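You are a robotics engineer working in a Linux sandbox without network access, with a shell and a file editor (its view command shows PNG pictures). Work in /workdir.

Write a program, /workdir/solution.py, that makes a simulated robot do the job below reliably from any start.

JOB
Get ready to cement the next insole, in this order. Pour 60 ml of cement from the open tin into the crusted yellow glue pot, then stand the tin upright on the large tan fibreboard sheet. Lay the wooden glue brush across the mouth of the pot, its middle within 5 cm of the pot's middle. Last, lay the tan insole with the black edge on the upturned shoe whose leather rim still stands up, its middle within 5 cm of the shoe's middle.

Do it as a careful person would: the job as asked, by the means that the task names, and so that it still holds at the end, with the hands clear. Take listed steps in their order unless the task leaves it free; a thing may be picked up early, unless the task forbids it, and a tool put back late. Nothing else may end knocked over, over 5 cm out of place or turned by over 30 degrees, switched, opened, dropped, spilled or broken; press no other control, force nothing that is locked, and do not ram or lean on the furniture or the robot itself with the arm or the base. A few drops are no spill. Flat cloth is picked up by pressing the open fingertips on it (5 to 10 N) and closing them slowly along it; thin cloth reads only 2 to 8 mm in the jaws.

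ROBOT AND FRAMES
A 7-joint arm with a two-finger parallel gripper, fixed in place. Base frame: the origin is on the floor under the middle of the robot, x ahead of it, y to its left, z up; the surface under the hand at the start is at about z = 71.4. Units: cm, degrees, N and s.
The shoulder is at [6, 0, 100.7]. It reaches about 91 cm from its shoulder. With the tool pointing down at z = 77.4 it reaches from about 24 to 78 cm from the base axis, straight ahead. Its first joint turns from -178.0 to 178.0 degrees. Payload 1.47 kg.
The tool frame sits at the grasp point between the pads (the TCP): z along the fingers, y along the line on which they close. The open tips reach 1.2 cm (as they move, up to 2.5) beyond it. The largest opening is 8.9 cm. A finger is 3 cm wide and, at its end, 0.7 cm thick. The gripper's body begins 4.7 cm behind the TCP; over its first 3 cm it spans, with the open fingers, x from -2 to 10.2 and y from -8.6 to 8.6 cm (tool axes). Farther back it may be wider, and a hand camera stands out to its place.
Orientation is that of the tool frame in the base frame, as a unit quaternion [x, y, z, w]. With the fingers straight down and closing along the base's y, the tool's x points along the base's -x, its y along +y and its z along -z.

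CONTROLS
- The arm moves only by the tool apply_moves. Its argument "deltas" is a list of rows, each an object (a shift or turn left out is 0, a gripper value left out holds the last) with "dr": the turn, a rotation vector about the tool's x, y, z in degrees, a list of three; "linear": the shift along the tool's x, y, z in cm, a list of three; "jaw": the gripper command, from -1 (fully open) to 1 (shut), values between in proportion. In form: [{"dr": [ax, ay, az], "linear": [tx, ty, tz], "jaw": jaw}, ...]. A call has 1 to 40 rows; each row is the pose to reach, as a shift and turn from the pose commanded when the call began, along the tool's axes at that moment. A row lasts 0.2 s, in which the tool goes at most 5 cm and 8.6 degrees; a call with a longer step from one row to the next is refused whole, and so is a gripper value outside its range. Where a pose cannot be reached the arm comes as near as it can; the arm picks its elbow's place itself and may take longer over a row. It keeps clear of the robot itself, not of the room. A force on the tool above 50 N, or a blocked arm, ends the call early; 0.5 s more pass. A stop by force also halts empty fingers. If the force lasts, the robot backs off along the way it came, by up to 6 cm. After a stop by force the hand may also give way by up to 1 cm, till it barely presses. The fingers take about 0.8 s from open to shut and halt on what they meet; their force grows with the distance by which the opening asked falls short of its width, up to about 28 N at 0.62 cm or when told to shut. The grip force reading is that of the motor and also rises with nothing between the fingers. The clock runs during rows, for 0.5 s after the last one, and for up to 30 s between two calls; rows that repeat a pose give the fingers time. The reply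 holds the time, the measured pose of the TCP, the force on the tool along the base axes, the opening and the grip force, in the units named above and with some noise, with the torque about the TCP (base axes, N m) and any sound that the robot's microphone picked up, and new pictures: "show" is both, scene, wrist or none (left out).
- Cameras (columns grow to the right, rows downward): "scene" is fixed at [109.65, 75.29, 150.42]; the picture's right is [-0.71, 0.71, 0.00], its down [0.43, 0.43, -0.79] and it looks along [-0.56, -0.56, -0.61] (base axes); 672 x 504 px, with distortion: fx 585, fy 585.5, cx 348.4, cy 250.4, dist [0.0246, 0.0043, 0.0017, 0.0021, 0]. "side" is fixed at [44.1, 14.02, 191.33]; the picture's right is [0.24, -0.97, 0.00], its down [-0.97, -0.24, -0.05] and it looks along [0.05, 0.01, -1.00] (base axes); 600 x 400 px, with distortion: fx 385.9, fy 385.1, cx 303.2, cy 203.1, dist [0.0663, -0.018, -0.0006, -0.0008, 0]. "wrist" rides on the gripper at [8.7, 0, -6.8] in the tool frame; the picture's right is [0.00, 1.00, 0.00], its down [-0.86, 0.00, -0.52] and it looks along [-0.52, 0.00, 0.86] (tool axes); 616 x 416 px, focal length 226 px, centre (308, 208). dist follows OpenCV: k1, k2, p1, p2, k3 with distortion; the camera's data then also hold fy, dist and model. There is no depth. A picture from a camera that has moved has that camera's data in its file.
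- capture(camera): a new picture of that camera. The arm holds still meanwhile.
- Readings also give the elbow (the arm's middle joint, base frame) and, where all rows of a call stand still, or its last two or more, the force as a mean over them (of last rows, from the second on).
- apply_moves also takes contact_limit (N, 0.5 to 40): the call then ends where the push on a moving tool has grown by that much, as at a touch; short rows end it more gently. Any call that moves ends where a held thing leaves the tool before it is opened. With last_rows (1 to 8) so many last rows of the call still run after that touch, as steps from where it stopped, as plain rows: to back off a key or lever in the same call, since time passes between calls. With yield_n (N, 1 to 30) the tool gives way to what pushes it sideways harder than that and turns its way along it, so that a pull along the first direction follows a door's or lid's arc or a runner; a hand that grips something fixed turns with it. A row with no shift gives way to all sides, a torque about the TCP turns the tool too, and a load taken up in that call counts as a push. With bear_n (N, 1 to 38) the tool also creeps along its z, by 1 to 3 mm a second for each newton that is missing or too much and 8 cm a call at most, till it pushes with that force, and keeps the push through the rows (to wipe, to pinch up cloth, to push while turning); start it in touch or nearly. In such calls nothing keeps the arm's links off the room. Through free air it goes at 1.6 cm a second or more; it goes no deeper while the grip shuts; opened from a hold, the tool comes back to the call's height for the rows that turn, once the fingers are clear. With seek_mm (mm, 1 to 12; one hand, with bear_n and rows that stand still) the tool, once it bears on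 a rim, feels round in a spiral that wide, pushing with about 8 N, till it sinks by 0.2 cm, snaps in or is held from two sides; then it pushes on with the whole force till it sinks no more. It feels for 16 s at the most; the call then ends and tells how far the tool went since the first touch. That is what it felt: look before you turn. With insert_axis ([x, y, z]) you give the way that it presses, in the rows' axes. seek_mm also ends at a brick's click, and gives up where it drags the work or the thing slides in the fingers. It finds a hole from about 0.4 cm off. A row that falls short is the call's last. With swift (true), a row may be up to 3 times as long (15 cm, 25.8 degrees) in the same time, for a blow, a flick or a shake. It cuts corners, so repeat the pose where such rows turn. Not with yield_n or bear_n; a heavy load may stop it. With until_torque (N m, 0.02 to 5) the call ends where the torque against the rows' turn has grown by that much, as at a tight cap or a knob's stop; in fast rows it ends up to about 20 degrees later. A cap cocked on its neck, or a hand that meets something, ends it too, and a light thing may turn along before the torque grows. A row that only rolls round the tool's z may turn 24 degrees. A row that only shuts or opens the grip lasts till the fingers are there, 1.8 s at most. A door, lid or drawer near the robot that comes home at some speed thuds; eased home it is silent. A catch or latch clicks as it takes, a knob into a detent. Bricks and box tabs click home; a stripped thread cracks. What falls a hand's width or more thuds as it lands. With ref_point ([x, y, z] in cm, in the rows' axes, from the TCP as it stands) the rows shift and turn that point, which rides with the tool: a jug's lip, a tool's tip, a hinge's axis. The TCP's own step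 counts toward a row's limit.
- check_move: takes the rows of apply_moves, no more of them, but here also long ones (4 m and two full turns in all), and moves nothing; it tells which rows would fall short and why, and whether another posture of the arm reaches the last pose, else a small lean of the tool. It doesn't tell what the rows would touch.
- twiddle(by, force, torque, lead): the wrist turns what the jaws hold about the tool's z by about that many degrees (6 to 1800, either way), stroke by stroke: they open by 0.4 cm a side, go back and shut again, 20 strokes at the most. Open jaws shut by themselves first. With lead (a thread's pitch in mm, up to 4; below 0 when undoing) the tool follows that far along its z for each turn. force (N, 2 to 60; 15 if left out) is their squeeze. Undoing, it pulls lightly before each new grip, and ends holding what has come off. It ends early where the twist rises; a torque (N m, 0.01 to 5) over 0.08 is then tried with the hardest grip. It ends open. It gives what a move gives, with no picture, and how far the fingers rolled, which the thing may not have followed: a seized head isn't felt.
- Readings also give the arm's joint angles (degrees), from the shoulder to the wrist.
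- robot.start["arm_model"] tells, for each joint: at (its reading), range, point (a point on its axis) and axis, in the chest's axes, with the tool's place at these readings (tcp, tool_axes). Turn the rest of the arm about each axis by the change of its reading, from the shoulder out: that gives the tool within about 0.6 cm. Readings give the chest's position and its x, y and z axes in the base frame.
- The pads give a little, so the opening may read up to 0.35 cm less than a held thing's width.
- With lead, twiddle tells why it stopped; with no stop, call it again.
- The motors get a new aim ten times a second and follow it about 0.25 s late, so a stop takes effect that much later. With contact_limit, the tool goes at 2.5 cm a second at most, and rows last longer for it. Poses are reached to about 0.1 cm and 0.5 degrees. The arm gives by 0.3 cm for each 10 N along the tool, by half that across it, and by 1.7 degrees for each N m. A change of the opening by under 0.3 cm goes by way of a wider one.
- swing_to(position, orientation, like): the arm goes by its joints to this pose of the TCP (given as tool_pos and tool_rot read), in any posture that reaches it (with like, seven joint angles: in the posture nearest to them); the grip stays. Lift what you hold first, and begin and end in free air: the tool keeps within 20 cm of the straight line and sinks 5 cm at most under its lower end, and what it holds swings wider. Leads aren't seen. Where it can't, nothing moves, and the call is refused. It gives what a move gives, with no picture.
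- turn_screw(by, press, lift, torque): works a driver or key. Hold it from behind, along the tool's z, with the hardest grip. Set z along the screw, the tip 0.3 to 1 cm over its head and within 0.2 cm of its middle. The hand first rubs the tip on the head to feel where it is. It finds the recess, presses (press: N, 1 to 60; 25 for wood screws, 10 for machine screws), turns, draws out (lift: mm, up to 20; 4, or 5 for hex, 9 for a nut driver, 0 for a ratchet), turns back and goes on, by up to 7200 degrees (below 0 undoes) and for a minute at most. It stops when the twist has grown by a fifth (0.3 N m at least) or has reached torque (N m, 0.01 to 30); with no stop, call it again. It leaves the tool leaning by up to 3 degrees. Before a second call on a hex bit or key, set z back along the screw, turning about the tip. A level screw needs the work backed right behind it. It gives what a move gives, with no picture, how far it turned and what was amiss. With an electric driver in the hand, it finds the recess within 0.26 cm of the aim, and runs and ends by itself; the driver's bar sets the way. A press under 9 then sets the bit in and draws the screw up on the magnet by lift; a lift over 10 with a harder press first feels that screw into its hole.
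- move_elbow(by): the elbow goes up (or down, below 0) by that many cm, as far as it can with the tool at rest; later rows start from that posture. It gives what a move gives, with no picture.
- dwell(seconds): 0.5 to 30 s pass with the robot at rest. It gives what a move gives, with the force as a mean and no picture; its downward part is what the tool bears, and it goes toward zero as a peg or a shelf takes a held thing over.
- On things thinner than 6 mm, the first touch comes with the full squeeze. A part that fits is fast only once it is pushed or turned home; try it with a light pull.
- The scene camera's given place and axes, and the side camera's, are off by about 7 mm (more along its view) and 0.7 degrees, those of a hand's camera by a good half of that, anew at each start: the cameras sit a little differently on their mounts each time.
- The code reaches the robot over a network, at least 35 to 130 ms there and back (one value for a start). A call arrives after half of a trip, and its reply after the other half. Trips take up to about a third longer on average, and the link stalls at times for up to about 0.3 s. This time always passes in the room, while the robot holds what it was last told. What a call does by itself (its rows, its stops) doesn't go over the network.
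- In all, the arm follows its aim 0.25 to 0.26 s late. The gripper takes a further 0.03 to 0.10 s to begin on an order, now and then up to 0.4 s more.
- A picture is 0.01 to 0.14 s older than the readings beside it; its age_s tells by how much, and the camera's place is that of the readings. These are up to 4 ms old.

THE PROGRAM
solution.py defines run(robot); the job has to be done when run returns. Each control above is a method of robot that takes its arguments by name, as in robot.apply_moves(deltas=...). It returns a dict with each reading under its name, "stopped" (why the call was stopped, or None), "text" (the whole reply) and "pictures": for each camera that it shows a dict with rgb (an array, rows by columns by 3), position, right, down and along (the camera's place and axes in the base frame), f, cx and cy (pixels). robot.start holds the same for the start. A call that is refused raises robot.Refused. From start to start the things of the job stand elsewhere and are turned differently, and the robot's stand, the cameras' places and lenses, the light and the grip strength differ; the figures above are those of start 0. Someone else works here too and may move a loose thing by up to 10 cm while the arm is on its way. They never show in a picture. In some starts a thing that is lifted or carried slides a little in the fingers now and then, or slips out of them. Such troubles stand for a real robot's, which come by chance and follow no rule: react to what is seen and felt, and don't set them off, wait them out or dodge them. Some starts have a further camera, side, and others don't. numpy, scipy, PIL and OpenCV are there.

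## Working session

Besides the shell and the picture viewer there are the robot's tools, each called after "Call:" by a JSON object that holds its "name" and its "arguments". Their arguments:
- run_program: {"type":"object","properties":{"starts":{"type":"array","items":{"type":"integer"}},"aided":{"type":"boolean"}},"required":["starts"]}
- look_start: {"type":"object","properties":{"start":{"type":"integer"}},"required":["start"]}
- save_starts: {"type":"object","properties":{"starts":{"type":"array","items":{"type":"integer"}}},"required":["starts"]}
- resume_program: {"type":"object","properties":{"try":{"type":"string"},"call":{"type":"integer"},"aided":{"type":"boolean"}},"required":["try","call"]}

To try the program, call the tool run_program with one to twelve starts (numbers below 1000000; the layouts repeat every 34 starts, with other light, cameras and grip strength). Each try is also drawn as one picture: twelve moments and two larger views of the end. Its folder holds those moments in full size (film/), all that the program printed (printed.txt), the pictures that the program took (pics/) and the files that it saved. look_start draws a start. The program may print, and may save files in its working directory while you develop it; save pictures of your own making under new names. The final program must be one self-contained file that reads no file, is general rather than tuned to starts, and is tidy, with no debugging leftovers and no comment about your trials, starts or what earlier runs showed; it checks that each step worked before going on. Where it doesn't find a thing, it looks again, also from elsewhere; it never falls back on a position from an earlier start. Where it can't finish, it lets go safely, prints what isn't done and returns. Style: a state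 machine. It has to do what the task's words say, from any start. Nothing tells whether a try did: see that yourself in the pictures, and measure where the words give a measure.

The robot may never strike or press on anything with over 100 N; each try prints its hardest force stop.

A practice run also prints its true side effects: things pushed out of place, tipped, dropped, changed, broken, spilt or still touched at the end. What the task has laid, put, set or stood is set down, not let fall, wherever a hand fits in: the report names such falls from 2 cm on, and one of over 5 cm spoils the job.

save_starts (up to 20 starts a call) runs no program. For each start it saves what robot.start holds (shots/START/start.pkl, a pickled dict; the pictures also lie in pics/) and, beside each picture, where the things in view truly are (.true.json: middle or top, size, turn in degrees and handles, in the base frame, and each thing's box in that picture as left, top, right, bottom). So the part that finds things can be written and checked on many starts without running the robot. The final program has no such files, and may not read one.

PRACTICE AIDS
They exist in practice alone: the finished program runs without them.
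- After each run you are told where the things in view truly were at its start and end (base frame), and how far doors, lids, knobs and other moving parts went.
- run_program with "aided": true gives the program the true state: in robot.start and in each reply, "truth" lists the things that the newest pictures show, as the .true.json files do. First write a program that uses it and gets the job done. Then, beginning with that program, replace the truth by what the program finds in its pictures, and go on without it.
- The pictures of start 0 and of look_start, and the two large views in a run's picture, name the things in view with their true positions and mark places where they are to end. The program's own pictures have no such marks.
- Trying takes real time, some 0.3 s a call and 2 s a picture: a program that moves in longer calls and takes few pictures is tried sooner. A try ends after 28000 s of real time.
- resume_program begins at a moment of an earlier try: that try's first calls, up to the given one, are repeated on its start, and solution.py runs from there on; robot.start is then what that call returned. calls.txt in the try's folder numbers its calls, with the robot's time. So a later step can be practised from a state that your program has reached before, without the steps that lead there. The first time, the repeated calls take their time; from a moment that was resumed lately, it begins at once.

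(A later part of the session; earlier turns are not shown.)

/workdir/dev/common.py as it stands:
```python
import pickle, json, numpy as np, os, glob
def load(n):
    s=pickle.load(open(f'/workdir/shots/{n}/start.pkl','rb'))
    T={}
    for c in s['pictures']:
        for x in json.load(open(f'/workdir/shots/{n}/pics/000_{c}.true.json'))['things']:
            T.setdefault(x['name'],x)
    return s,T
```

Call:
{"name": "save_starts", "arguments": {"starts": [20,21,22,23,24,25,26,27,28,29,30,31,32,33,34,35,36,37,43,46]}}

```text
shots/20: start.pkl, pics/000_scene.true.json, pics/000_wrist.true.json, pics/000_side.true.json
shots/21: start.pkl, pics/000_scene.true.json, pics/000_wrist.true.json, pics/000_side.true.json
shots/22: start.pkl, pics/000_scene.true.json, pics/000_wrist.true.json, pics/000_side.true.json
shots/23: start.pkl, pics/000_scene.true.json, pics/000_wrist.true.json, pics/000_side.true.json
shots/24: start.pkl, pics/000_scene.true.json, pics/000_wrist.true.json, pics/000_side.true.json
shots/25: start.pkl, pics/000_scene.true.json, pics/000_wrist.true.json, pics/000_side.true.json
shots/26: start.pkl, pics/000_scene.true.json, pics/000_wrist.true.json, pics/000_side.true.json
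shots/27: start.pkl, pics/000_scene.true.json, pics/000_wrist.true.json, pics/000_side.true.json
shots/28: start.pkl, pics/000_scene.true.json, pics/000_wrist.true.json, pics/000_side.true.json
shots/29: start.pkl, pics/000_scene.true.json, pics/000_wrist.true.json, pics/000_side.true.json
shots/30: start.pkl, pics/000_scene.true.json, pics/000_wrist.true.json, pics/000_side.true.json
shots/31: start.pkl, pics/000_scene.true.json, pics/000_wrist.true.json, pics/000_side.true.json
shots/32: start.pkl, pics/000_scene.true.json, pics/000_wrist.true.json, pics/000_side.true.json
shots/33: start.pkl, pics/000_scene.true.json, pics/000_wrist.true.json, pics/000_side.true.json
shots/34: start.pkl, pics/000_scene.true.json, pics/000_wrist.true.json, pics/000_side.true.json
shots/35: start.pkl, pics/000_scene.true.json, pics/000_wrist.true.json, pics/000_side.true.json
shots/36: start.pkl, pics/000_scene.true.json, pics/000_wrist.true.json, pics/000_side.true.json
shots/37: start.pkl, pics/000_scene.true.json, pics/000_wrist.true.json, pics/000_side.true.json
shots/43: start.pkl, pics/000_scene.true.json, pics/000_wrist.true.json, pics/000_side.true.json
shots/46: start.pkl, pics/000_scene.true.json, pics/000_wrist.true.json, pics/000_side.true.json
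```

```bash
cd /workdir; python3 - <<'E'
import sys; sys.path.insert(0,'dev')
from common import *
np.set_printoptions(precision=1,suppress=True)
for n in list(range(38))+[43,46]:
    s,T=load(n)
    p=T['yellow glue pot']; th=p['yaw']+120
    c,sn=np.cos(np.radians(th)),np.sin(np.radians(th)); R=np.array([[c,-sn],[sn,c]])
    # bench frame = start 0 base frame
    def B(x): return R.T@(np.array(x[:2])-p['centre'][:2])+[47.5,38.3]
    g=lambda k: B(T[k]['centre']) if k in T else None
    print(n,'th',th,'base',B([0,0]),'tin',g('cement tin'),T['cement tin']['tilt'],'sheet',g('tan fibreboard sheet'),'brush',g('glue brush'),T['glue brush']['yaw']-th,'ins',g('leather-backed tan insole'),'shoe',g('cemented black shoe'),'tcp',B(s['tool_pos']),s['tool_pos'][2],'cam',B(s['pictures']['scene']['position']),len(s['pictures']), s['chest position'][2])
E
```

```text
0 th 0.0 base [0. 0.] tin [ 45.3 -17.8] 0 sheet [49.5 55.6] brush [40.9  4.4] -90.0 ins [56.6 10. ] shoe [80. -7.] tcp [36.3 14.8] 110.46 cam [109.7  75.3] 3 100.7
1 th 0.0 base [ 0. -5.] tin [ 45.4 -18.8] 0 sheet [49.5 55.6] brush [40.9  4.4] -90.0 ins [56.6 10. ] shoe [80. -7.] tcp [36.8 -5. ] 107.79 cam [112.1 -19.6] 3 100.71
2 th 0.0 base [0. 0.] tin [ 45.8 -19.1] 0 sheet [49.5 55.6] brush [40.9  4.4] -90.0 ins [56.6 10. ] shoe [80. -7.] tcp [38.9  3.9] 107.3 cam [118.  69.] 3 100.69
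3 th 0.0 base [ -5. -10.] tin [ 45.8 -14.7] 0 sheet [49.5 55.6] brush [40.9  4.4] -90.0 ins [56.6 10. ] shoe [80. -7.] tcp [35.  25.3] 104.15 cam [115.5 -17.4] 3 100.71
4 th 0.0 base [-5.  0.] tin [ 45.2 -21.7] 0 sheet [49.5 55.6] brush [40.9  4.4] -90.0 ins [56.6 10. ] shoe [80. -7.] tcp [ 37.  -14.7] 107.63 cam [102.4  54.6] 3 100.72
5 th 0.0 base [-5. -5.] tin [ 48.7 -23. ] 0 sheet [49.5 55.6] brush [40.9  4.4] -90.0 ins [56.6 10. ] shoe [80. -7.] tcp [27.2 35.9] 106.81 cam [ 59.5 -41.4] 3 100.7
6 th 0.0 base [ -5. -10.] tin [ 44.9 -14.9] 0 sheet [49.5 55.6] brush [40.9  4.4] -90.0 ins [56.6 10. ] shoe [80. -7.] tcp [19. 26.] 104.82 cam [ 25.5 -52.4] 3 100.7
7 th 0.0 base [-5. -5.] tin [ 45.5 -18.2] 0 sheet [49.5 55.6] brush [40.9  4.4] -90.0 ins [56.6 10. ] shoe [80. -7.] tcp [36.6 15.2] 104.36 cam [117.3  95.4] 3 100.71
8 th 0.0 base [-5. -5.] tin [ 44.4 -22.6] 1 sheet [49.5 55.6] brush [40.9  4.4] -90.0 ins [56.6 10. ] shoe [80. -7.] tcp [35.1 30.2] 103.73 cam [ 3.6 86.7] 3 100.69
9 th 45.0 base [ 0.1 10. ] tin [ 45.  -21.9] 0 sheet [49.6 55.7] brush [41.   4.4] -90.0 ins [56.8 10.1] shoe [80.1 -6.9] tcp [31.5 40.2] 110.49 cam [ 71.2 -49.1] 3 100.71
10 th 0.0 base [  0. -10.] tin [ 44.  -23.6] 1 sheet [49.5 55.6] brush [40.9  4.4] -90.0 ins [56.6 10. ] shoe [80. -7.] tcp [ 43.2 -14.3] 106.39 cam [116.9  74.4] 3 100.69
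11 th 0.0 base [  0. -10.] tin [ 45.5 -18.4] 0 sheet [49.5 55.6] brush [40.9  4.4] -90.0 ins [56.6 10. ] shoe [80. -7.] tcp [ 43.6 -13.9] 102.46 cam [126.5 -31.7] 3 100.69
12 th -45.0 base [-9.9 -5. ] tin [ 44.4 -15.6] 1 sheet [49.6 55.7] brush [40.9  4.4] -90.0 ins [56.6 10.1] shoe [80. -7.] tcp [11.5 36.8] 112.48 cam [ 15.1 -51.1] 3 100.68
13 th 45.0 base [ 0.1 10. ] tin [ 47.7 -22.4] 0 sheet [49.6 55.7] brush [41.   4.4] -90.0 ins [56.8 10.1] shoe [80.1 -6.9] tcp [30.7 32.5] 105.23 cam [ 14.4 -68.4] 3 100.71
14 th 0.0 base [  0. -10.] tin [ 44.1 -30.4] 1 sheet [49.5 55.6] brush [40.9  4.4] -90.0 ins [56.6 10. ] shoe [80. -7.] tcp [ 36.3 -12.2] 108.85 cam [ 69.3 -73.9] 3 100.71
15 th 0.0 base [ -5. -10.] tin [ 46.3 -19.5] 0 sheet [49.5 55.6] brush [40.9  4.4] -90.0 ins [56.6 10. ] shoe [80. -7.] tcp [ 34.9 -15.1] 110.24 cam [109.  -16.7] 3 100.71
16 th 0.0 base [  0.1 -10. ] tin [ 46.2 -13.7] 0 sheet [49.6 55.6] brush [41.   4.4] -90.0 ins [56.7 10. ] shoe [80.1 -7. ] tcp [39.2 -7.8] 111.38 cam [104.5 -24.9] 3 100.71
17 th 0.0 base [-4.9 -5. ] tin [ 46.3 -17. ] 0 sheet [49.6 55.6] brush [41.   4.4] -90.0 ins [56.7 10. ] shoe [80.1 -7. ] tcp [40.7 22.8] 103.6 cam [90.5 67.5] 3 100.69
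18 th 0.0 base [-5.  0.] tin [ 44.8 -15.8] 0 sheet [49.5 55.6] brush [40.9  4.4] -90.0 ins [56.6 10. ] shoe [80. -7.] tcp [22.8 31.8] 101.99 cam [103.  -19.2] 3 100.69
19 th 0.0 base [ -4.9 -10. ] tin [ 44.6 -19.6] 1 sheet [49.6 55.6] brush [41.   4.4] -90.0 ins [56.7 10. ] shoe [80.1 -7. ] tcp [30.5 30. ] 110.27 cam [ 65.5 -50.9] 3 100.7
20 th 0.0 base [-5. -5.] tin [ 44.8 -21.9] 0 sheet [49.5 55.6] brush [40.9  4.4] -90.0 ins [56.6 10. ] shoe [80. -7.] tcp [37.5  8.2] 104.81 cam [ 99.3 -16.3] 3 100.71
21 th 0.0 base [-5. -5.] tin [ 47.  -13.9] 0 sheet [49.5 55.6] brush [40.9  4.4] -90.0 ins [56.6 10. ] shoe [80. -7.] tcp [44.6 -8.6] 103.5 cam [109.8 -31.2] 3 100.69
22 th 0.0 base [0. 0.] tin [ 43.6 -15.4] 2 sheet [49.5 55.6] brush [40.9  4.4] -90.0 ins [56.6 10. ] shoe [80. -7.] tcp [38.8  5. ] 109.03 cam [106.2  -5.5] 3 100.7
23 th 0.0 base [ -4.9 -10. ] tin [ 43.5 -29.2] 2 sheet [49.6 55.6] brush [41.   4.4] -90.0 ins [56.7 10. ] shoe [80.1 -7. ] tcp [13.5 33.5] 111.87 cam [19.7 73.6] 3 100.7
24 th 0.0 base [0. 0.] tin [ 49.4 -15.3] 0 sheet [49.5 55.6] brush [40.9  4.4] -90.0 ins [56.6 10. ] shoe [80. -7.] tcp [21.9 36.2] 104.31 cam [ 14.9 -44.8] 3 100.68
25 th 0.0 base [-4.9 -5. ] tin [ 46.6 -22.6] 0 sheet [49.6 55.6] brush [41.   4.4] -90.0 ins [56.7 10. ] shoe [80.1 -7. ] tcp [38.2 26.6] 102.56 cam [99.  55.4] 3 100.69
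26 th 0.0 base [-5. -5.] tin [ 47.2 -22. ] 0 sheet [49.5 55.6] brush [40.9  4.4] -90.0 ins [56.6 10. ] shoe [80. -7.] tcp [33.7 19.1] 112.09 cam [ 30.1 -49.8] 3 100.69
27 th 0.0 base [ -5. -10.] tin [ 44.7 -21. ] 0 sheet [49.5 55.6] brush [40.9  4.4] -90.0 ins [56.6 10. ] shoe [80. -7.] tcp [46.  -8.8] 102.92 cam [88.6 66.6] 3 100.7
28 th 0.0 base [ -5. -10.] tin [ 45.9 -21.9] 0 sheet [49.5 55.6] brush [40.9  4.4] -90.0 ins [56.6 10. ] shoe [80. -7.] tcp [ 9.5 26.1] 105.57 cam [106.7 -40.3] 3 100.7
29 th 0.0 base [  0. -10.] tin [ 46.  -13.2] 0 sheet [49.5 55.6] brush [40.9  4.4] -90.0 ins [56.6 10. ] shoe [80. -7.] tcp [24.6 36.8] 103.63 cam [105.9 -18.4] 3 100.7
30 th 0.0 base [ 0. -5.] tin [ 44.8 -21.6] 0 sheet [49.5 55.6] brush [40.9  4.4] -90.0 ins [56.6 10. ] shoe [80. -7.] tcp [13.6 28. ] 104.48 cam [ 45.1 -57.1] 3 100.7
31 th 0.0 base [-5. -5.] tin [ 44.9 -18. ] 0 sheet [49.5 55.6] brush [40.9  4.4] -90.0 ins [56.6 10. ] shoe [80. -7.] tcp [13.  32.7] 102.14 cam [114.8   6.1] 3 100.71
32 th 0.0 base [ 0. -5.] tin [ 47.2 -19.7] 0 sheet [49.5 55.6] brush [40.9  4.4] -90.0 ins [56.6 10. ] shoe [80. -7.] tcp [47.3 19.7] 110.22 cam [-19.5  49.2] 3 100.7
33 th 45.0 base [ 0.1 10. ] tin [ 45.4 -22.4] 0 sheet [49.6 55.7] brush [41.   4.4] -90.0 ins [56.8 10.1] shoe [80.1 -6.9] tcp [47.  24.5] 105.92 cam [-2.6 82.1] 3 100.69
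34 th 0.0 base [0. 0.] tin [ 45.3 -17.8] 0 sheet [49.5 55.6] brush [40.9  4.4] -90.0 ins [56.6 10. ] shoe [80. -7.] tcp [ 41.9 -11.9] 102.73 cam [37.7 92.6] 3 100.69
35 th 0.0 base [ 0. -5.] tin [ 45.4 -18.8] 0 sheet [49.5 55.6] brush [40.9  4.4] -90.0 ins [56.6 10. ] shoe [80. -7.] tcp [44.2 -4.6] 112.05 cam [-6.7 79. ] 3 100.69
36 th 0.0 base [0. 0.] tin [ 45.8 -19.1] 0 sheet [49.5 55.6] brush [40.9  4.4] -90.0 ins [56.6 10. ] shoe [80. -7.] tcp [38.8  2.6] 109.29 cam [ 94.  -20.5] 3 100.69
37 th 0.0 base [ -5. -10.] tin [ 45.8 -14.7] 0 sheet [49.5 55.6] brush [40.9  4.4] -90.0 ins [56.6 10. ] shoe [80. -7.] tcp [31.9  3.2] 110.81 cam [129.4 -42.6] 3 100.68
43 th 45.0 base [ 0.1 10. ] tin [ 45.  -21.9] 0 sheet [49.6 55.7] brush [41.   4.4] -90.0 ins [56.8 10.1] shoe [80.1 -6.9] tcp [49.1 23.7] 112.19 cam [ 5.6 77.5] 3 100.7
46 th -45.0 base [-9.9 -5. ] tin [ 44.4 -15.6] 1 sheet [49.6 55.7] brush [40.9  4.4] -90.0 ins [56.6 10.1] shoe [80. -7.] tcp [34.9 13.1] 111.11 cam [111.2 -33.4] 3 100.68
```

```bash
cd /workdir; python3 - <<'E'
import sys; sys.path.insert(0,'dev')
from common import *
from PIL import Image
for cam in ['scene','wrist','side']:
  for k,ns in enumerate([range(0,9),range(9,18),range(18,27)]):
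    ims=[load(n)[0]['pictures'][cam]['rgb'] for n in ns]
    im=np.vstack([np.hstack(ims[i*3:i*3+3]) for i in range(3)])
    Image.fromarray(im).save(f'out/m_{cam}_{k}.png')
s,T=load(0)
for cam in ['scene','wrist','side']:
    im=Image.fromarray(s['pictures'][cam]['rgb']); im.resize((im.width*2,im.height*2),Image.LANCZOS).save(f'out/s0_{cam}.png')
E
```

```text
(no output)
```

View /workdir/out/s0_scene.png

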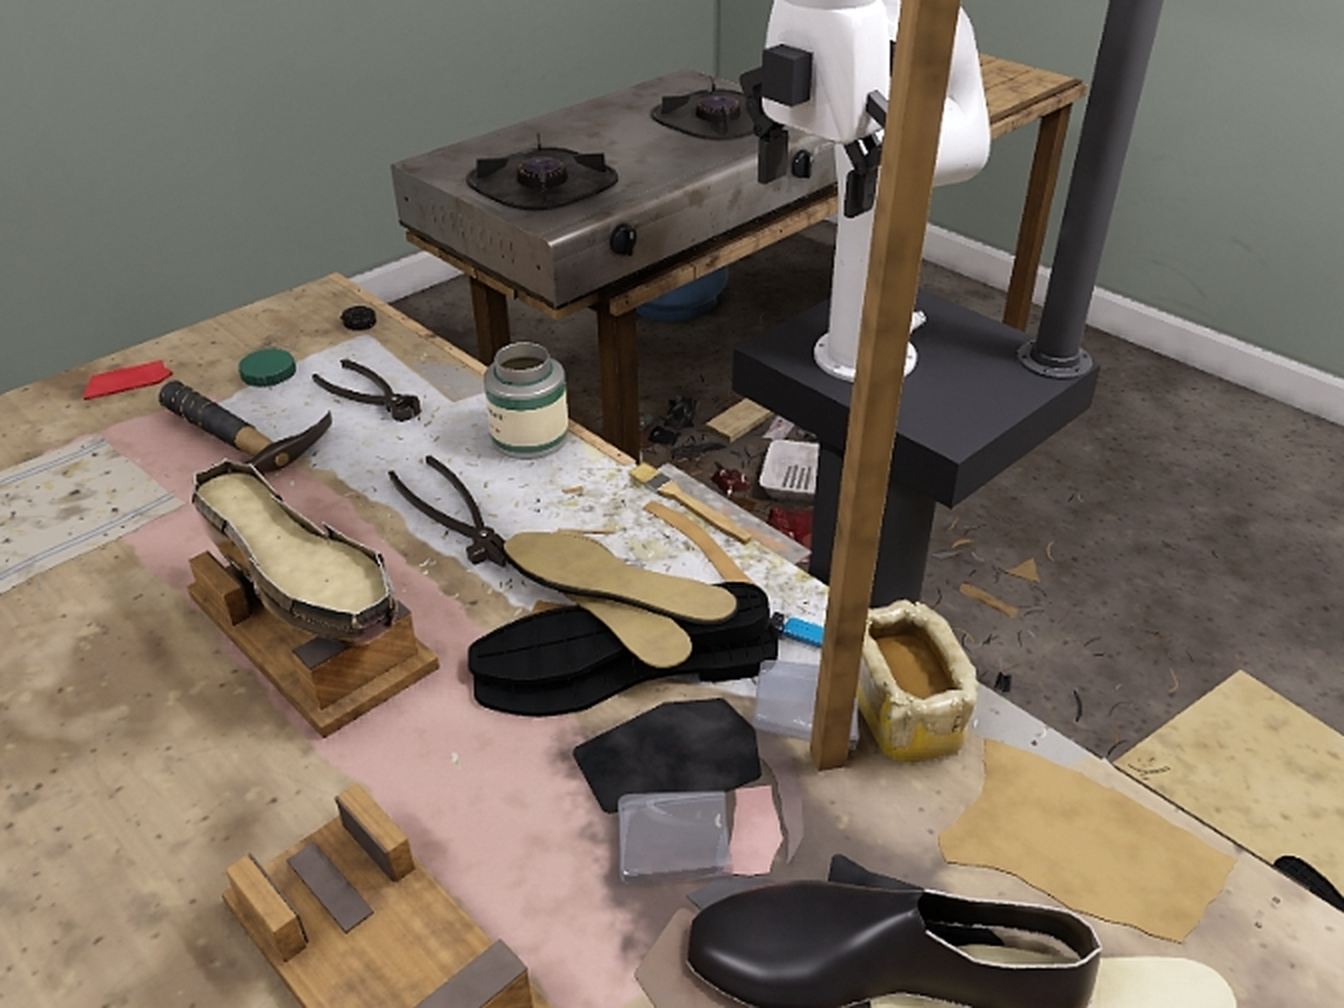

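View /workdir/out/s0_wrist.png

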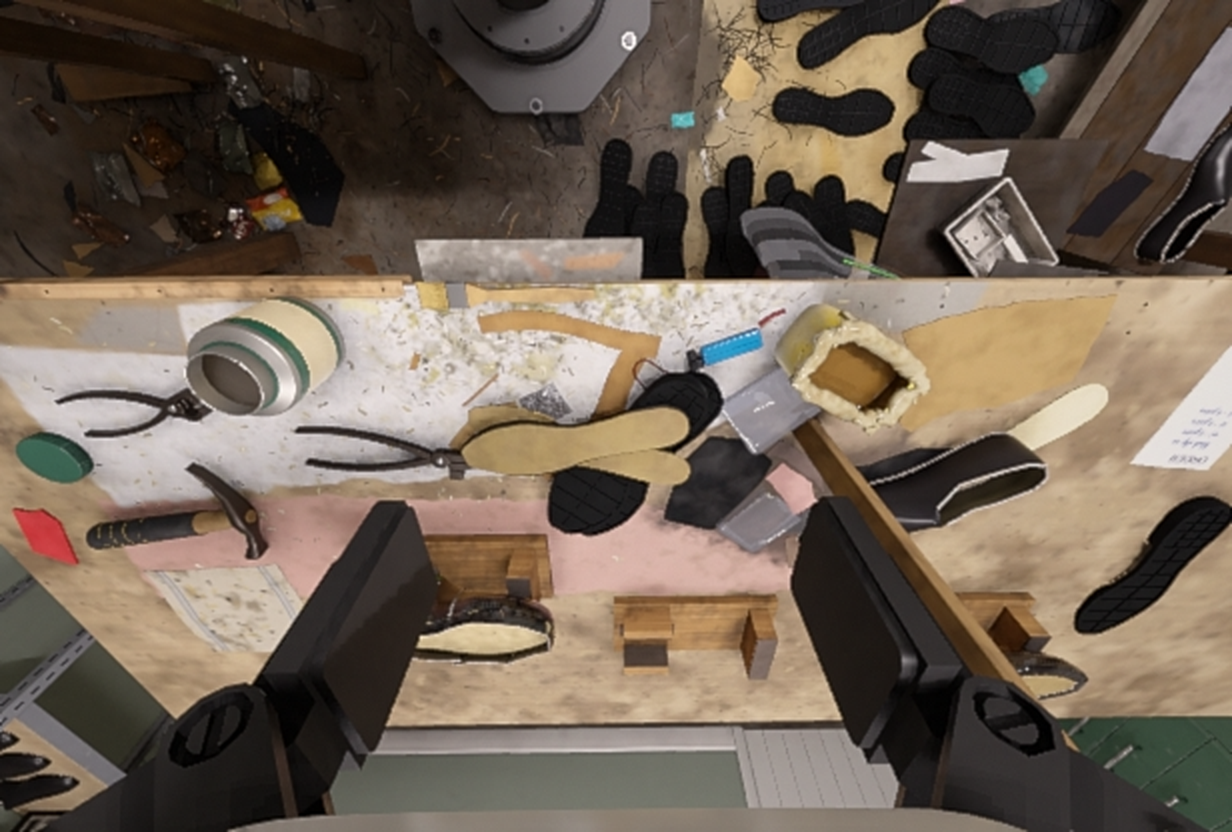

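View /workdir/out/m_scene_0.png

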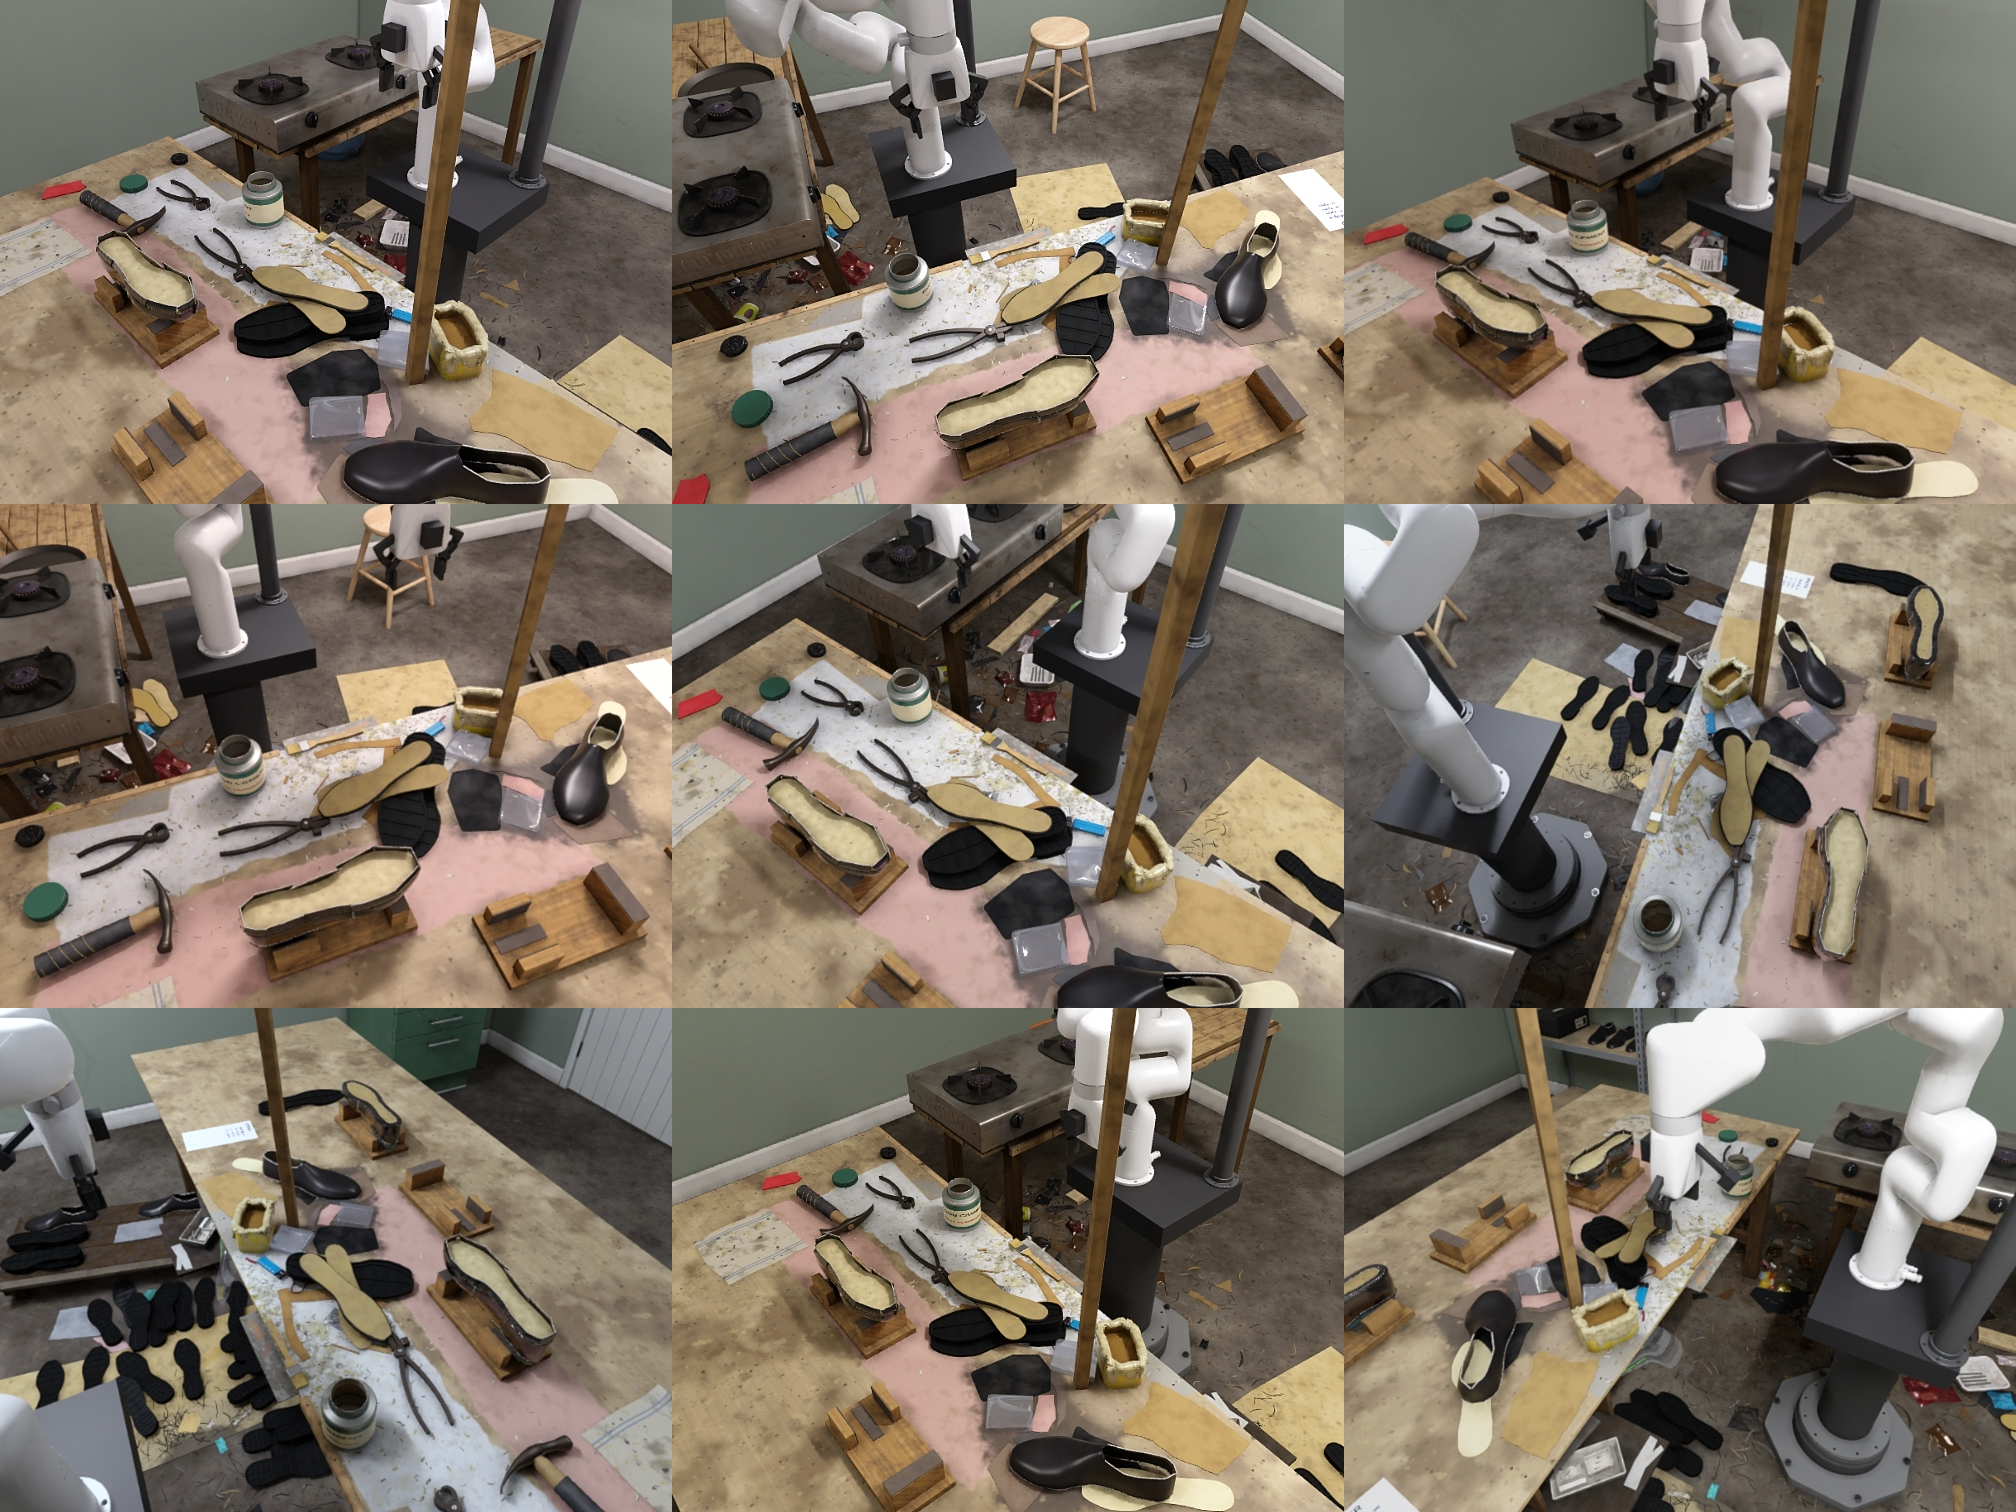

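```bash
cd /workdir; cat >> dev/common.py <<'E'
import cv2
def ray(p,uv):
    uv=np.asarray(uv,float).reshape(-1,1,2)
    K=np.array([[p['f'],0,p['cx']],[0,p.get('fy',p['f']),p['cy']],[0,0,1]])
    n=cv2.undistortPoints(uv,K,np.array(p.get('dist',[0,0,0,0,0]),float)).reshape(-1,2)
    return n[:,:1]*np.array(p['right'])+n[:,1:]*np.array(p['down'])+np.array(p['along'])
def onz(p,uv,z):
    d=ray(p,uv); o=np.array(p['position']); return o+d*((z-o[2])/d[:,2:])
def proj(p,X):
    X=np.asarray(X,float).reshape(-1,3)-np.array(p['position'])
    c=np.stack([X@np.array(p['right']),X@np.array(p['down']),X@np.array(p['along'])],1)
    x,y=c[:,0]/c[:,2],c[:,1]/c[:,2]
    k1,k2,p1,p2,k3=p.get('dist',[0]*5); r=x*x+y*y; g=1+k1*r+k2*r*r+k3*r**3
    xd=x*g+2*p1*x*y+p2*(r+2*x*x); yd=y*g+p1*(r+2*y*y)+2*p2*x*y
    return np.stack([p['f']*xd+p['cx'],p.get('fy',p['f'])*yd+p['cy']],1)
def pic(path):
    p=json.load(open(path+'.json')); p['rgb']=cv2.imread(path+'.png')[:,:,::-1].copy()
    for k in ['position','right','down','along']: p[k]=np.array(p[k])
    return p
def tri(ps,uvs):
    A=np.zeros((3,3)); b=np.zeros(3)
    for p,uv in zip(ps,uvs):
        d=ray(p,uv)[0]; d/=np.linalg.norm(d); M=np.eye(3)-np.outer(d,d); A+=M; b+=M@np.array(p['position'])
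    return np.linalg.solve(A,b)
def save(path,rgb,scale=1):
    if scale!=1: rgb=cv2.resize(rgb,None,fx=scale,fy=scale,interpolation=cv2.INTER_CUBIC if scale>1 else cv2.INTER_AREA)
    cv2.imwrite(path,rgb[:,:,::-1] if rgb.ndim==3 else rgb)
def grid(ims,cols):
    h=max(i.shape[0] for i in ims); w=max(i.shape[1] for i in ims)
    rows=(len(ims)+cols-1)//cols
    out=np.zeros((rows*h,cols*w,3),np.uint8)
    for k,i in enumerate(ims):
        if i.ndim==2: i=np.dstack([i]*3)
        out[k//cols*h:k//cols*h+i.shape[0],k%cols*w:k%cols*w+i.shape[1]]=i
    return out
E
python3 - <<'E'
import sys; sys.path.insert(0,'dev')
from common import *
s,T=load(0); P=s['pictures']
print(onz(P['scene'],[[410,384],[423,383],[405,377]],72))
print(onz(P['wrist'],[[397,216],[407,210]],72))
E
cat > solution.py <<'E'
import numpy as np
from scipy.spatial.transform import Rotation as Rot

def frame(zdir, ydir):
    z=np.array(zdir,float); z/=np.linalg.norm(z)
    y=np.array(ydir,float); y-=z*(y@z); y/=np.linalg.norm(y)
    return np.stack([np.cross(y,z),y,z],1)
def tool(az,lean):
    a,l=np.radians(az),np.radians(lean)
    return frame([np.cos(a)*np.sin(l),np.sin(a)*np.sin(l),-np.cos(l)],[-np.sin(a),np.cos(a),0])
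class Arm:
    def __init__(s,robot): s.r=robot; s.take(robot.start)
    def take(s,o):
        s.o=o; s.p=np.array(o['tool_pos'],float); s.R=Rot.from_quat(o['tool_rot']).as_matrix(); return o
    def go(s,p,R,jaw=None,show=None,v=4.0,w=7.0,**kw):
        d=s.R.T@(np.array(p,float)-s.p); rv=Rot.from_matrix(s.R.T@R).as_rotvec(degrees=True)
        n=int(max(1,np.ceil(np.linalg.norm(d)/v),np.ceil(np.linalg.norm(rv)/w)))
        rows=[{'linear':list(d*k/n),'dr':list(rv*k/n)} for k in range(1,n+1)]
        if jaw is not None:
            for r in rows: r['jaw']=jaw
        if show: kw['show']=show
        o=s.take(s.r.apply_moves(deltas=rows,**kw))
        print('go',np.round(p,1),'->',o['tool_pos'],o['joint angles'],o['stopped'])
        return o
def run(robot):
    a=Arm(robot)
    print(robot.start.get('truth'))
    D=tool(0,0)
    a.go([45,0,105],D)
    a.go([42,-17.8,98],D,show='both')
    a.go([45.3,-17.8,90],D,show='wrist')
    print(a.o['text'])
    a.go([40,-17.8,90],tool(0,-20),show='wrist')
    a.go([38,-17.8,88],tool(0,30),show='wrist')
    a.go([33,-17.8,92],tool(0,30))
    a.go([42,4,92],D,show='wrist')
    a.go([42,4,82],D,show='wrist')
    a.go([52,10,88],D,show='wrist')
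    a.go([50,10,85],tool(0,20),show='wrist')
    a.go([70,-7,95],tool(0,10),show='wrist')
    a.go([42,10,95],D)
    a.go([42,30,95],D)
    a.go([42,38,90],D,show='wrist')
    a.go([44,38,84],D,show='wrist')
    a.go([42,38,92],D)
    a.go([42,54,92],D,show='both')
    for t in [0.5,1,2,5,10,10,30,30]:
        o=robot.dwell(seconds=t); print(t,o['wrist_force'],o['ft_torque'])
    print(o['text'])
    print(robot.check_move(deltas=[{'linear':[-60,0,0]}]))
E
```

```text
[[56.75853235 36.88951721 72.        ]
 [55.03504038 38.29548848 72.        ]
 [56.2140688  35.31402434 72.        ]]
[[57.32814498 36.09169572 72.        ]
 [55.63825756 38.10374044 72.        ]]
```

Call:
{"name": "run_program", "arguments": {"starts": [0], "aided": true}}

```text
start 0: the program ran to its end; ended at 121 s after 26 calls; force stops 0; side effects: none; picture: runs/003_start0/film.png
truly, at the start (base frame, cm): cement tin middle [45.3, -17.8, 77.5], turned 23.0 degrees; yellow glue pot middle [47.5, 38.3, 75.3], turned -120.0 degrees; tan fibreboard sheet middle [49.5, 55.6, 72.1], turned -90.0 degrees; glue brush middle [40.9, 4.4, 72.4], turned -90.0 degrees; leather-backed tan insole middle [56.6, 10.0, 75.3], turned -75.0 degrees; cemented black shoe middle [80.0, -7.0, 78.4], turned 90.0 degrees; curved fibreboard strip middle [45.3, 10.4, 72.2], turned -90.0 degrees; lighter button middle [47.4, 23.1, 72.6], slid to -0.0 (shut 0.0, open 0.4); bent red copper wire middle [50.4, 19.5, 72.3], turned -89.0 degrees; blue lighter middle [46.8, 26.5, 72.5], turned -70.0 degrees; red wire end middle [43.5, 31.1, 72.1], turned -90.0 degrees; plain tan insole middle [57.9, 10.6, 74.3], turned -102.0 degrees; black 28 cm right-foot rubber sole middle [60.5, 15.2, 74.6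], turned -36.0 degrees; packet of tacks middle [53.8, 7.0, 72.3], turned -62.0 degrees; wide fibreboard strip middle [55.3, 11.7, 72.1], turned -90.0 degrees; fibreboard sliver middle [51.7, -0.1, 72.1], turned -90.0 degrees
truly, at the end (base frame, cm): cement tin middle [45.3, -17.8, 77.5], turned 23.0 degrees; yellow glue pot middle [47.5, 38.3, 75.3], turned -120.0 degrees; tan fibreboard sheet middle [49.5, 55.6, 72.1], turned -90.0 degrees; glue brush middle [40.9, 4.4, 72.4], turned -90.0 degrees; leather-backed tan insole middle [56.6, 10.0, 75.3], turned -75.0 degrees; cemented black shoe middle [80.0, -7.0, 78.4], turned 90.0 degrees; cream foam sock liner middle [62.1, 61.8, 72.2], turned -43.0 degrees; red wire end middle [43.5, 31.1, 72.1], turned -90.0 degrees; black leather quarter middle [65.7, 50.5, 72.1], turned -90.0 degrees; clear plastic bag middle [53.9, 32.2, 73.2]; black shoe upper middle [67.8, 52.0, 75.6], turned -52.0 degrees; small tack box middle [37.7, 58.1, 60.2], turned -128.0 degrees; white card tray middle [38.7, 60.5, 60.5], turned -132.0 degrees; taupe leather offcut middle [63.0, 37.6, 72.2], turned -90.0 degrees; crumpled paper wad middle [41.6, 62.1, 59.9], turned -132.0 degrees; crumpled paper wad middle [35.0, 59.8, 59.9], turned -132.0 degrees
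truly, parts that move: lighter button slides from 0 (shut) to 4 (open) mm: -0 at the start, -0 to -0 on the way, -0 at the end; lasting pincers handle turns from 0 (shut) to 32 (open) degrees: 3.9 at the start, 3.9 to 3.9 on the way, 3.9 at the end; tack pulling nippers handle turns from 0 (shut) to 32 (open) degrees: 4 at the start, 4 to 4 on the way, 4 at the end; left stove knob turns from 0 (shut) to 150 (open) degrees: 0 at the start, 0 to 0 on the way, 0 at the end; cemented shoe right quarter margin turns from 0 (shut) to 72 (open) degrees: 72 at the start, 72 to 72 on the way, 72 at the end; cemented shoe right heel corner margin turns from 0 (shut) to 72 (open) degrees: 72 at the start, 72 to 72 on the way, 72 at the end; cemented shoe right side margin turns from 0 (shut) to 72 (open) degrees: 72 at the start, 72 to 72 on the way, 72 at the end; cemented shoe right waist margin turns from 0 (shut) to 72 (open) degrees: 72 at the start, 72 to 72 on the way, 72 at the end
 degrees; no clear posture reaches the last pose from here)', 'would fall short': 'row 1 (row 1: the arm is stretched; short by 50.9 cm and 0.0 degrees; no clear posture reaches the last pose from here)', 'truth': [{'name': 'cement tin', 'centre': [45.3, -17.8, 77.5], 'size': [9.0, 9.0, 11.0], 'yaw': 23.0, 'tilt': 0, 'foot_top_z': [72.0, 83.0]}, {'name': 'yellow glue pot', 'centre': [47.5, 38.3, 75.3], 'size': [12.1, 7.8, 6.6], 'yaw': -120.0, 'tilt': 0, 'foot_top_z': [72.0, 78.6]}, {'name': 'tan fibreboard sheet', 'centre': [49.5, 55.6, 72.1], 'size': [21.0, 16.4, 0.2], 'yaw': -90.0, 'tilt': 0, 'foot_top_z': [72.0, 72.2]}, {'name': 'glue brush', 'centre': [40.9, 4.4, 72.4], 'size': [17.3, 2.6, 0.8], 'yaw': -90.0, 'tilt': 0, 'foot_top_z': [72.0, 72.8]}, {'name': 'leather-backed tan insole', 'centre':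 [56.6, 10.0, 75.3], 'size': [26.2, 7.5, 0.7], 'yaw': -75.0, 'tilt': 6, 'foot_top_z': [73.5, 77.2]}, {'name': 'cemented black shoe', 'centre': [80.0, -7.0, 78.4], 'size': [28.5, 8.9, 8.7], 'yaw': 90.0, 'tilt': 1, 'foot_top_z': [73.9, 83.0]}, {'name': 'cream foam sock liner', 'centre': [62.1, 61.8, 72.2], 'size': [25.5, 7.9, 0.3], 'yaw': -43.0, 'tilt': 0, 'foot_top_z': [71.9, 72.5]}, {'name': 'red wire end', 'centre': [43.5, 31.1, 72.1], 'size': [2.8, 2.0, 0.3], 'yaw': -90.0, 'tilt': 0, 'foot_top_z': [72.0, 72.3]}, {'name': 'black leather quarter', 'centre': [65.7, 50.5, 72.1], 'size': [14.3, 11.2, 0.2], 'yaw': -90.0, 'tilt': 0, 'foot_top_z': [72.0, 72.2]}, {'name': 'clear plastic bag', 'centre': [53.9, 32.2, 73.2], 'corners': [[59.5, 31.1, 73.4], [53.8, 38.1, 73.2], [48.3, 33.8, 72.9], [53.5, 26.6, 72.7]], 'top_z': 74.6}, {'name': 'black shoe upper', 'centre': [67.8, 52.0, 75.6], 'size': [28.2, 9.7, 6.3], 'yaw': -52.0, 'tilt': 2, 'foot_top_z': [72.1, 79.1]}, {'name': 'small tack box', 'centre': [37.7, 58.1, 60.2], 'size': [5.0, 3.6, 1.6], 'yaw': -128.0, 'tilt': 0, 'foot_top_z': [59.4, 61.0]}, {'name': 'white card tray', 'centre': [38.7, 60.5, 60.5], 'size': [13.5, 7.5, 3.0], 'yaw': -132.0, 'tilt': 0, 'foot_top_z': [59.0, 62.0]}, {'name': 'taupe leather offcut', 'centre': [63.0, 37.6, 72.2], 'size': [8.7, 8.4, 0.2], 'yaw': -90.0, 'tilt': 4, 'foot_top_z': [71.7, 72.8]}, {'name': 'crumpled paper wad', 'centre': [41.6, 62.1, 59.9], 'size': [4.5, 2.2, 1.0], 'yaw': -132.0, 'tilt': 0, 'foot_top_z': [59.4, 60.4]}, {'name': 'crumpled paper wad', 'centre': [35.0, 59.8, 59.9], 'size': [3.4, 1.2, 1.0], 'yaw': -132.0, 'tilt': 0, 'foot_top_z': [59.4, 60.4]}], 'pictures': {}}
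```

```bash
cd /workdir; ls runs/003_start0 runs/003_start0/pics; cut -c1-260 runs/003_start0/printed.txt | tail -n +2; cat runs/003_start0/calls.txt | head -5
python3 - <<'E'
import sys; sys.path.insert(0,'dev')
from common import *
fs=sorted(glob.glob('runs/003_start0/pics/*_wrist.png'))
print(fs)
ims=[cv2.imread(f)[:,:,::-1] for f in fs]
save('out/a.png',grid(ims[-12:-8],2),1.5)
save('out/b.png',grid(ims[-8:-4],2),1.5)
save('out/c.png',grid(ims[-4:],2),1.5)
E
```

```text
runs/003_start0:
calls.txt
film
film.png
pics
printed.txt
solution.py

runs/003_start0/pics:
000_scene.json
000_scene.png
000_side.json
000_side.png
000_wrist.json
000_wrist.png
002_scene.json
002_scene.png
002_wrist.json
002_wrist.png
003_wrist.json
003_wrist.png
004_wrist.json
004_wrist.png
005_wrist.json
005_wrist.png
008_wrist.json
008_wrist.png
009_wrist.json
009_wrist.png
010_wrist.json
010_wrist.png
011_wrist.json
011_wrist.png
013_wrist.json
013_wrist.png
017_wrist.json
017_wrist.png
018_wrist.json
018_wrist.png
020_scene.json
020_scene.png
020_wrist.json
020_wrist.png
go [ 45   0 105] -> [45.01, -0.13, 104.92] [65.5, -31.7, -51.6, 119.7, -24.4, 82.2, -157.9] None
go [ 42.  -17.8  98. ] -> [42.14, -17.88, 98.09] [59.2, -48.7, -66.0, 125.1, -43.7, 82.5, -169.8] None
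go [ 45.3 -17.8  90. ] -> [45.22, -17.64, 89.9] [69.0, -46.4, -81.4, 128.0, -49.8, 70.2, -166.8] None
time: 4.4
tool_pos: [45.22, -17.64, 89.9]
tool_rot: [0.0, 1.0, -0.003, 0.0]
wrist_force: [0.3, -0.1, -0.1]
ft_torque: [-0.02, 0.05, -0.01]
opening: 8.87
gripper_force: 0.1
joint angles: [69.0, -46.4, -81.4, 128.0, -49.8, 70.2, -166.8]
elbow: [3.61, -21.06, 121.4]
joints allow a turn about the tool's z of: [360.0, -10.0]
chest position: [-0.01, 0.0, 100.7]
chest axes: [[1.0, 0.0, 0.0], [0.0, 1.0, 0.0], [0.0, 0.0, 1.0]]
go [ 40.  -17.8  90. ] -> [39.96, -17.81, 90.17] [77.5, -45.4, -85.7, 120.3, -44.1, 91.3, -168.0] None
go [ 38.  -17.8  88. ] -> [38.03, -17.82, 87.98] [29.8, -73.3, -77.6, 160.2, -79.1, 48.9, -167.1] None
go [ 33.  -17.8  92. ] -> [33.03, -17.74, 91.89] [18.1, -87.5, -66.0, 164.7, -68.6, 63.8, -175.6] None
go [42  4 92] -> [41.96, 4.06, 91.94] [76.5, -41.0, -62.5, 140.4, -39.2, 67.1, -141.4] None
go [42  4 82] -> [41.99, 3.87, 82.01] [87.2, -31.9, -83.2, 147.0, -45.4, 47.5, -140.3] None
go [52 10 88] -> [52.0, 10.12, 87.98] [118.2, -31.5, -98.9, 122.0, -37.1, 58.8, -140.7] None
go [50 10 85] -> [50.02, 9.9, 85.16] [98.7, -18.1, -88.4, 143.9, -55.0, 25.6, -124.3] None
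go [70 -7 95] -> [70.04, -7.05, 94.92] [128.7, -47.0, -113.1, 82.6, -45.9, 69.3, -162.4] None
go [42 10 95] -> [42.12, 10.09, 94.81] [80.9, -34.4, -57.4, 136.1, -31.4, 67.2, -137.9] None
go [42 30 95] -> [42.04, 30.0, 94.79] [114.2, 4.1, -75.7, 119.0, 4.5, 60.1, -143.7] None
go [42 38 90] -> [42.05, 38.06, 90.08] [98.2, 24.6, -58.0, 109.5, 24.1, 59.3, -150.4] None
go [44 38 84] -> [44.02, 38.09, 83.93] [91.6, 33.2, -52.7, 109.2, 32.5, 54.0, -156.3] None
go [42 38 92] -> [42.01, 37.77, 92.22] [100.7, 22.8, -61.2, 108.6, 22.7, 61.9, -149.7] None
go [42 54 92] -> [42.0, 54.28, 92.02] [83.9, 47.9, -46.9, 67.5, 33.6, 77.8, -139.7] None
0.5 [-0.2, 0.5, -0.6] [0.03, 0.0, -0.02]
1 [0.8, -0.4, -0.4] [0.0, 0.02, -0.02]
2 [0.2, 0.4, 0.2] [-0.04, 0.02, 0.01]
5 [-0.1, -0.2, -0.5] [-0.03, 0.02, -0.01]
10 [0.2, -0.6, 0.2] [-0.01, -0.01, -0.02]
10 [-0.1, -0.4, -1.0] [0.0, 0.01, 0.03]
30 [-0.2, 0.1, 0.4] [0.0, 0.01, -0.02]
30 [1.2, 0.3, 0.0] [0.04, 0.02, -0.03]
time: 121.3
tool_pos: [41.99, 54.25, 92.01]
tool_rot: [0.0, 1.0, 0.001, 0.0]
wrist_force: [1.2, 0.3, 0.0]
mean force: [-0.02, -0.02, 0.0]
ft_torque: [0.04, 0.02, -0.03]
opening: 8.87
gripper_force: 0.0
joint angles: [84.0, 47.7, -46.9, 67.9, 33.6, 77.5, -139.8]
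elbow: [12.24, 23.55, 117.7]
chest position: [-0.01, 0.0, 100.7]
chest axes: [[1.0, 0.0, 0.0], [0.0, 1.0, 0.0], [0.0, 0.0, 1.0]]
{'stopped': None, 'text': 'would fall short: row 1 (row 1: the arm is stretched; short by 50.9 cm and 0.0 degrees; no clear posture reaches the last pose from here)', 'would fall short': 'row 1 (row 1: the arm is stretched; short by 50.9 cm and 0.0 degrees; no
1 1.6 s apply_moves
2 3.2 s apply_moves
3 4.4 s apply_moves
4 5.6 s apply_moves
5 7.8 s apply_moves
['runs/003_start0/pics/000_wrist.png', 'runs/003_start0/pics/002_wrist.png', 'runs/003_start0/pics/003_wrist.png', 'runs/003_start0/pics/004_wrist.png', 'runs/003_start0/pics/005_wrist.png', 'runs/003_start0/pics/008_wrist.png', 'runs/003_start0/pics/009_wrist.png', 'runs/003_start0/pics/010_wrist.png', 'runs/003_start0/pics/011_wrist.png', 'runs/003_start0/pics/013_wrist.png', 'runs/003_start0/pics/017_wrist.png', 'runs/003_start0/pics/018_wrist.png', 'runs/003_start0/pics/020_wrist.png']
```

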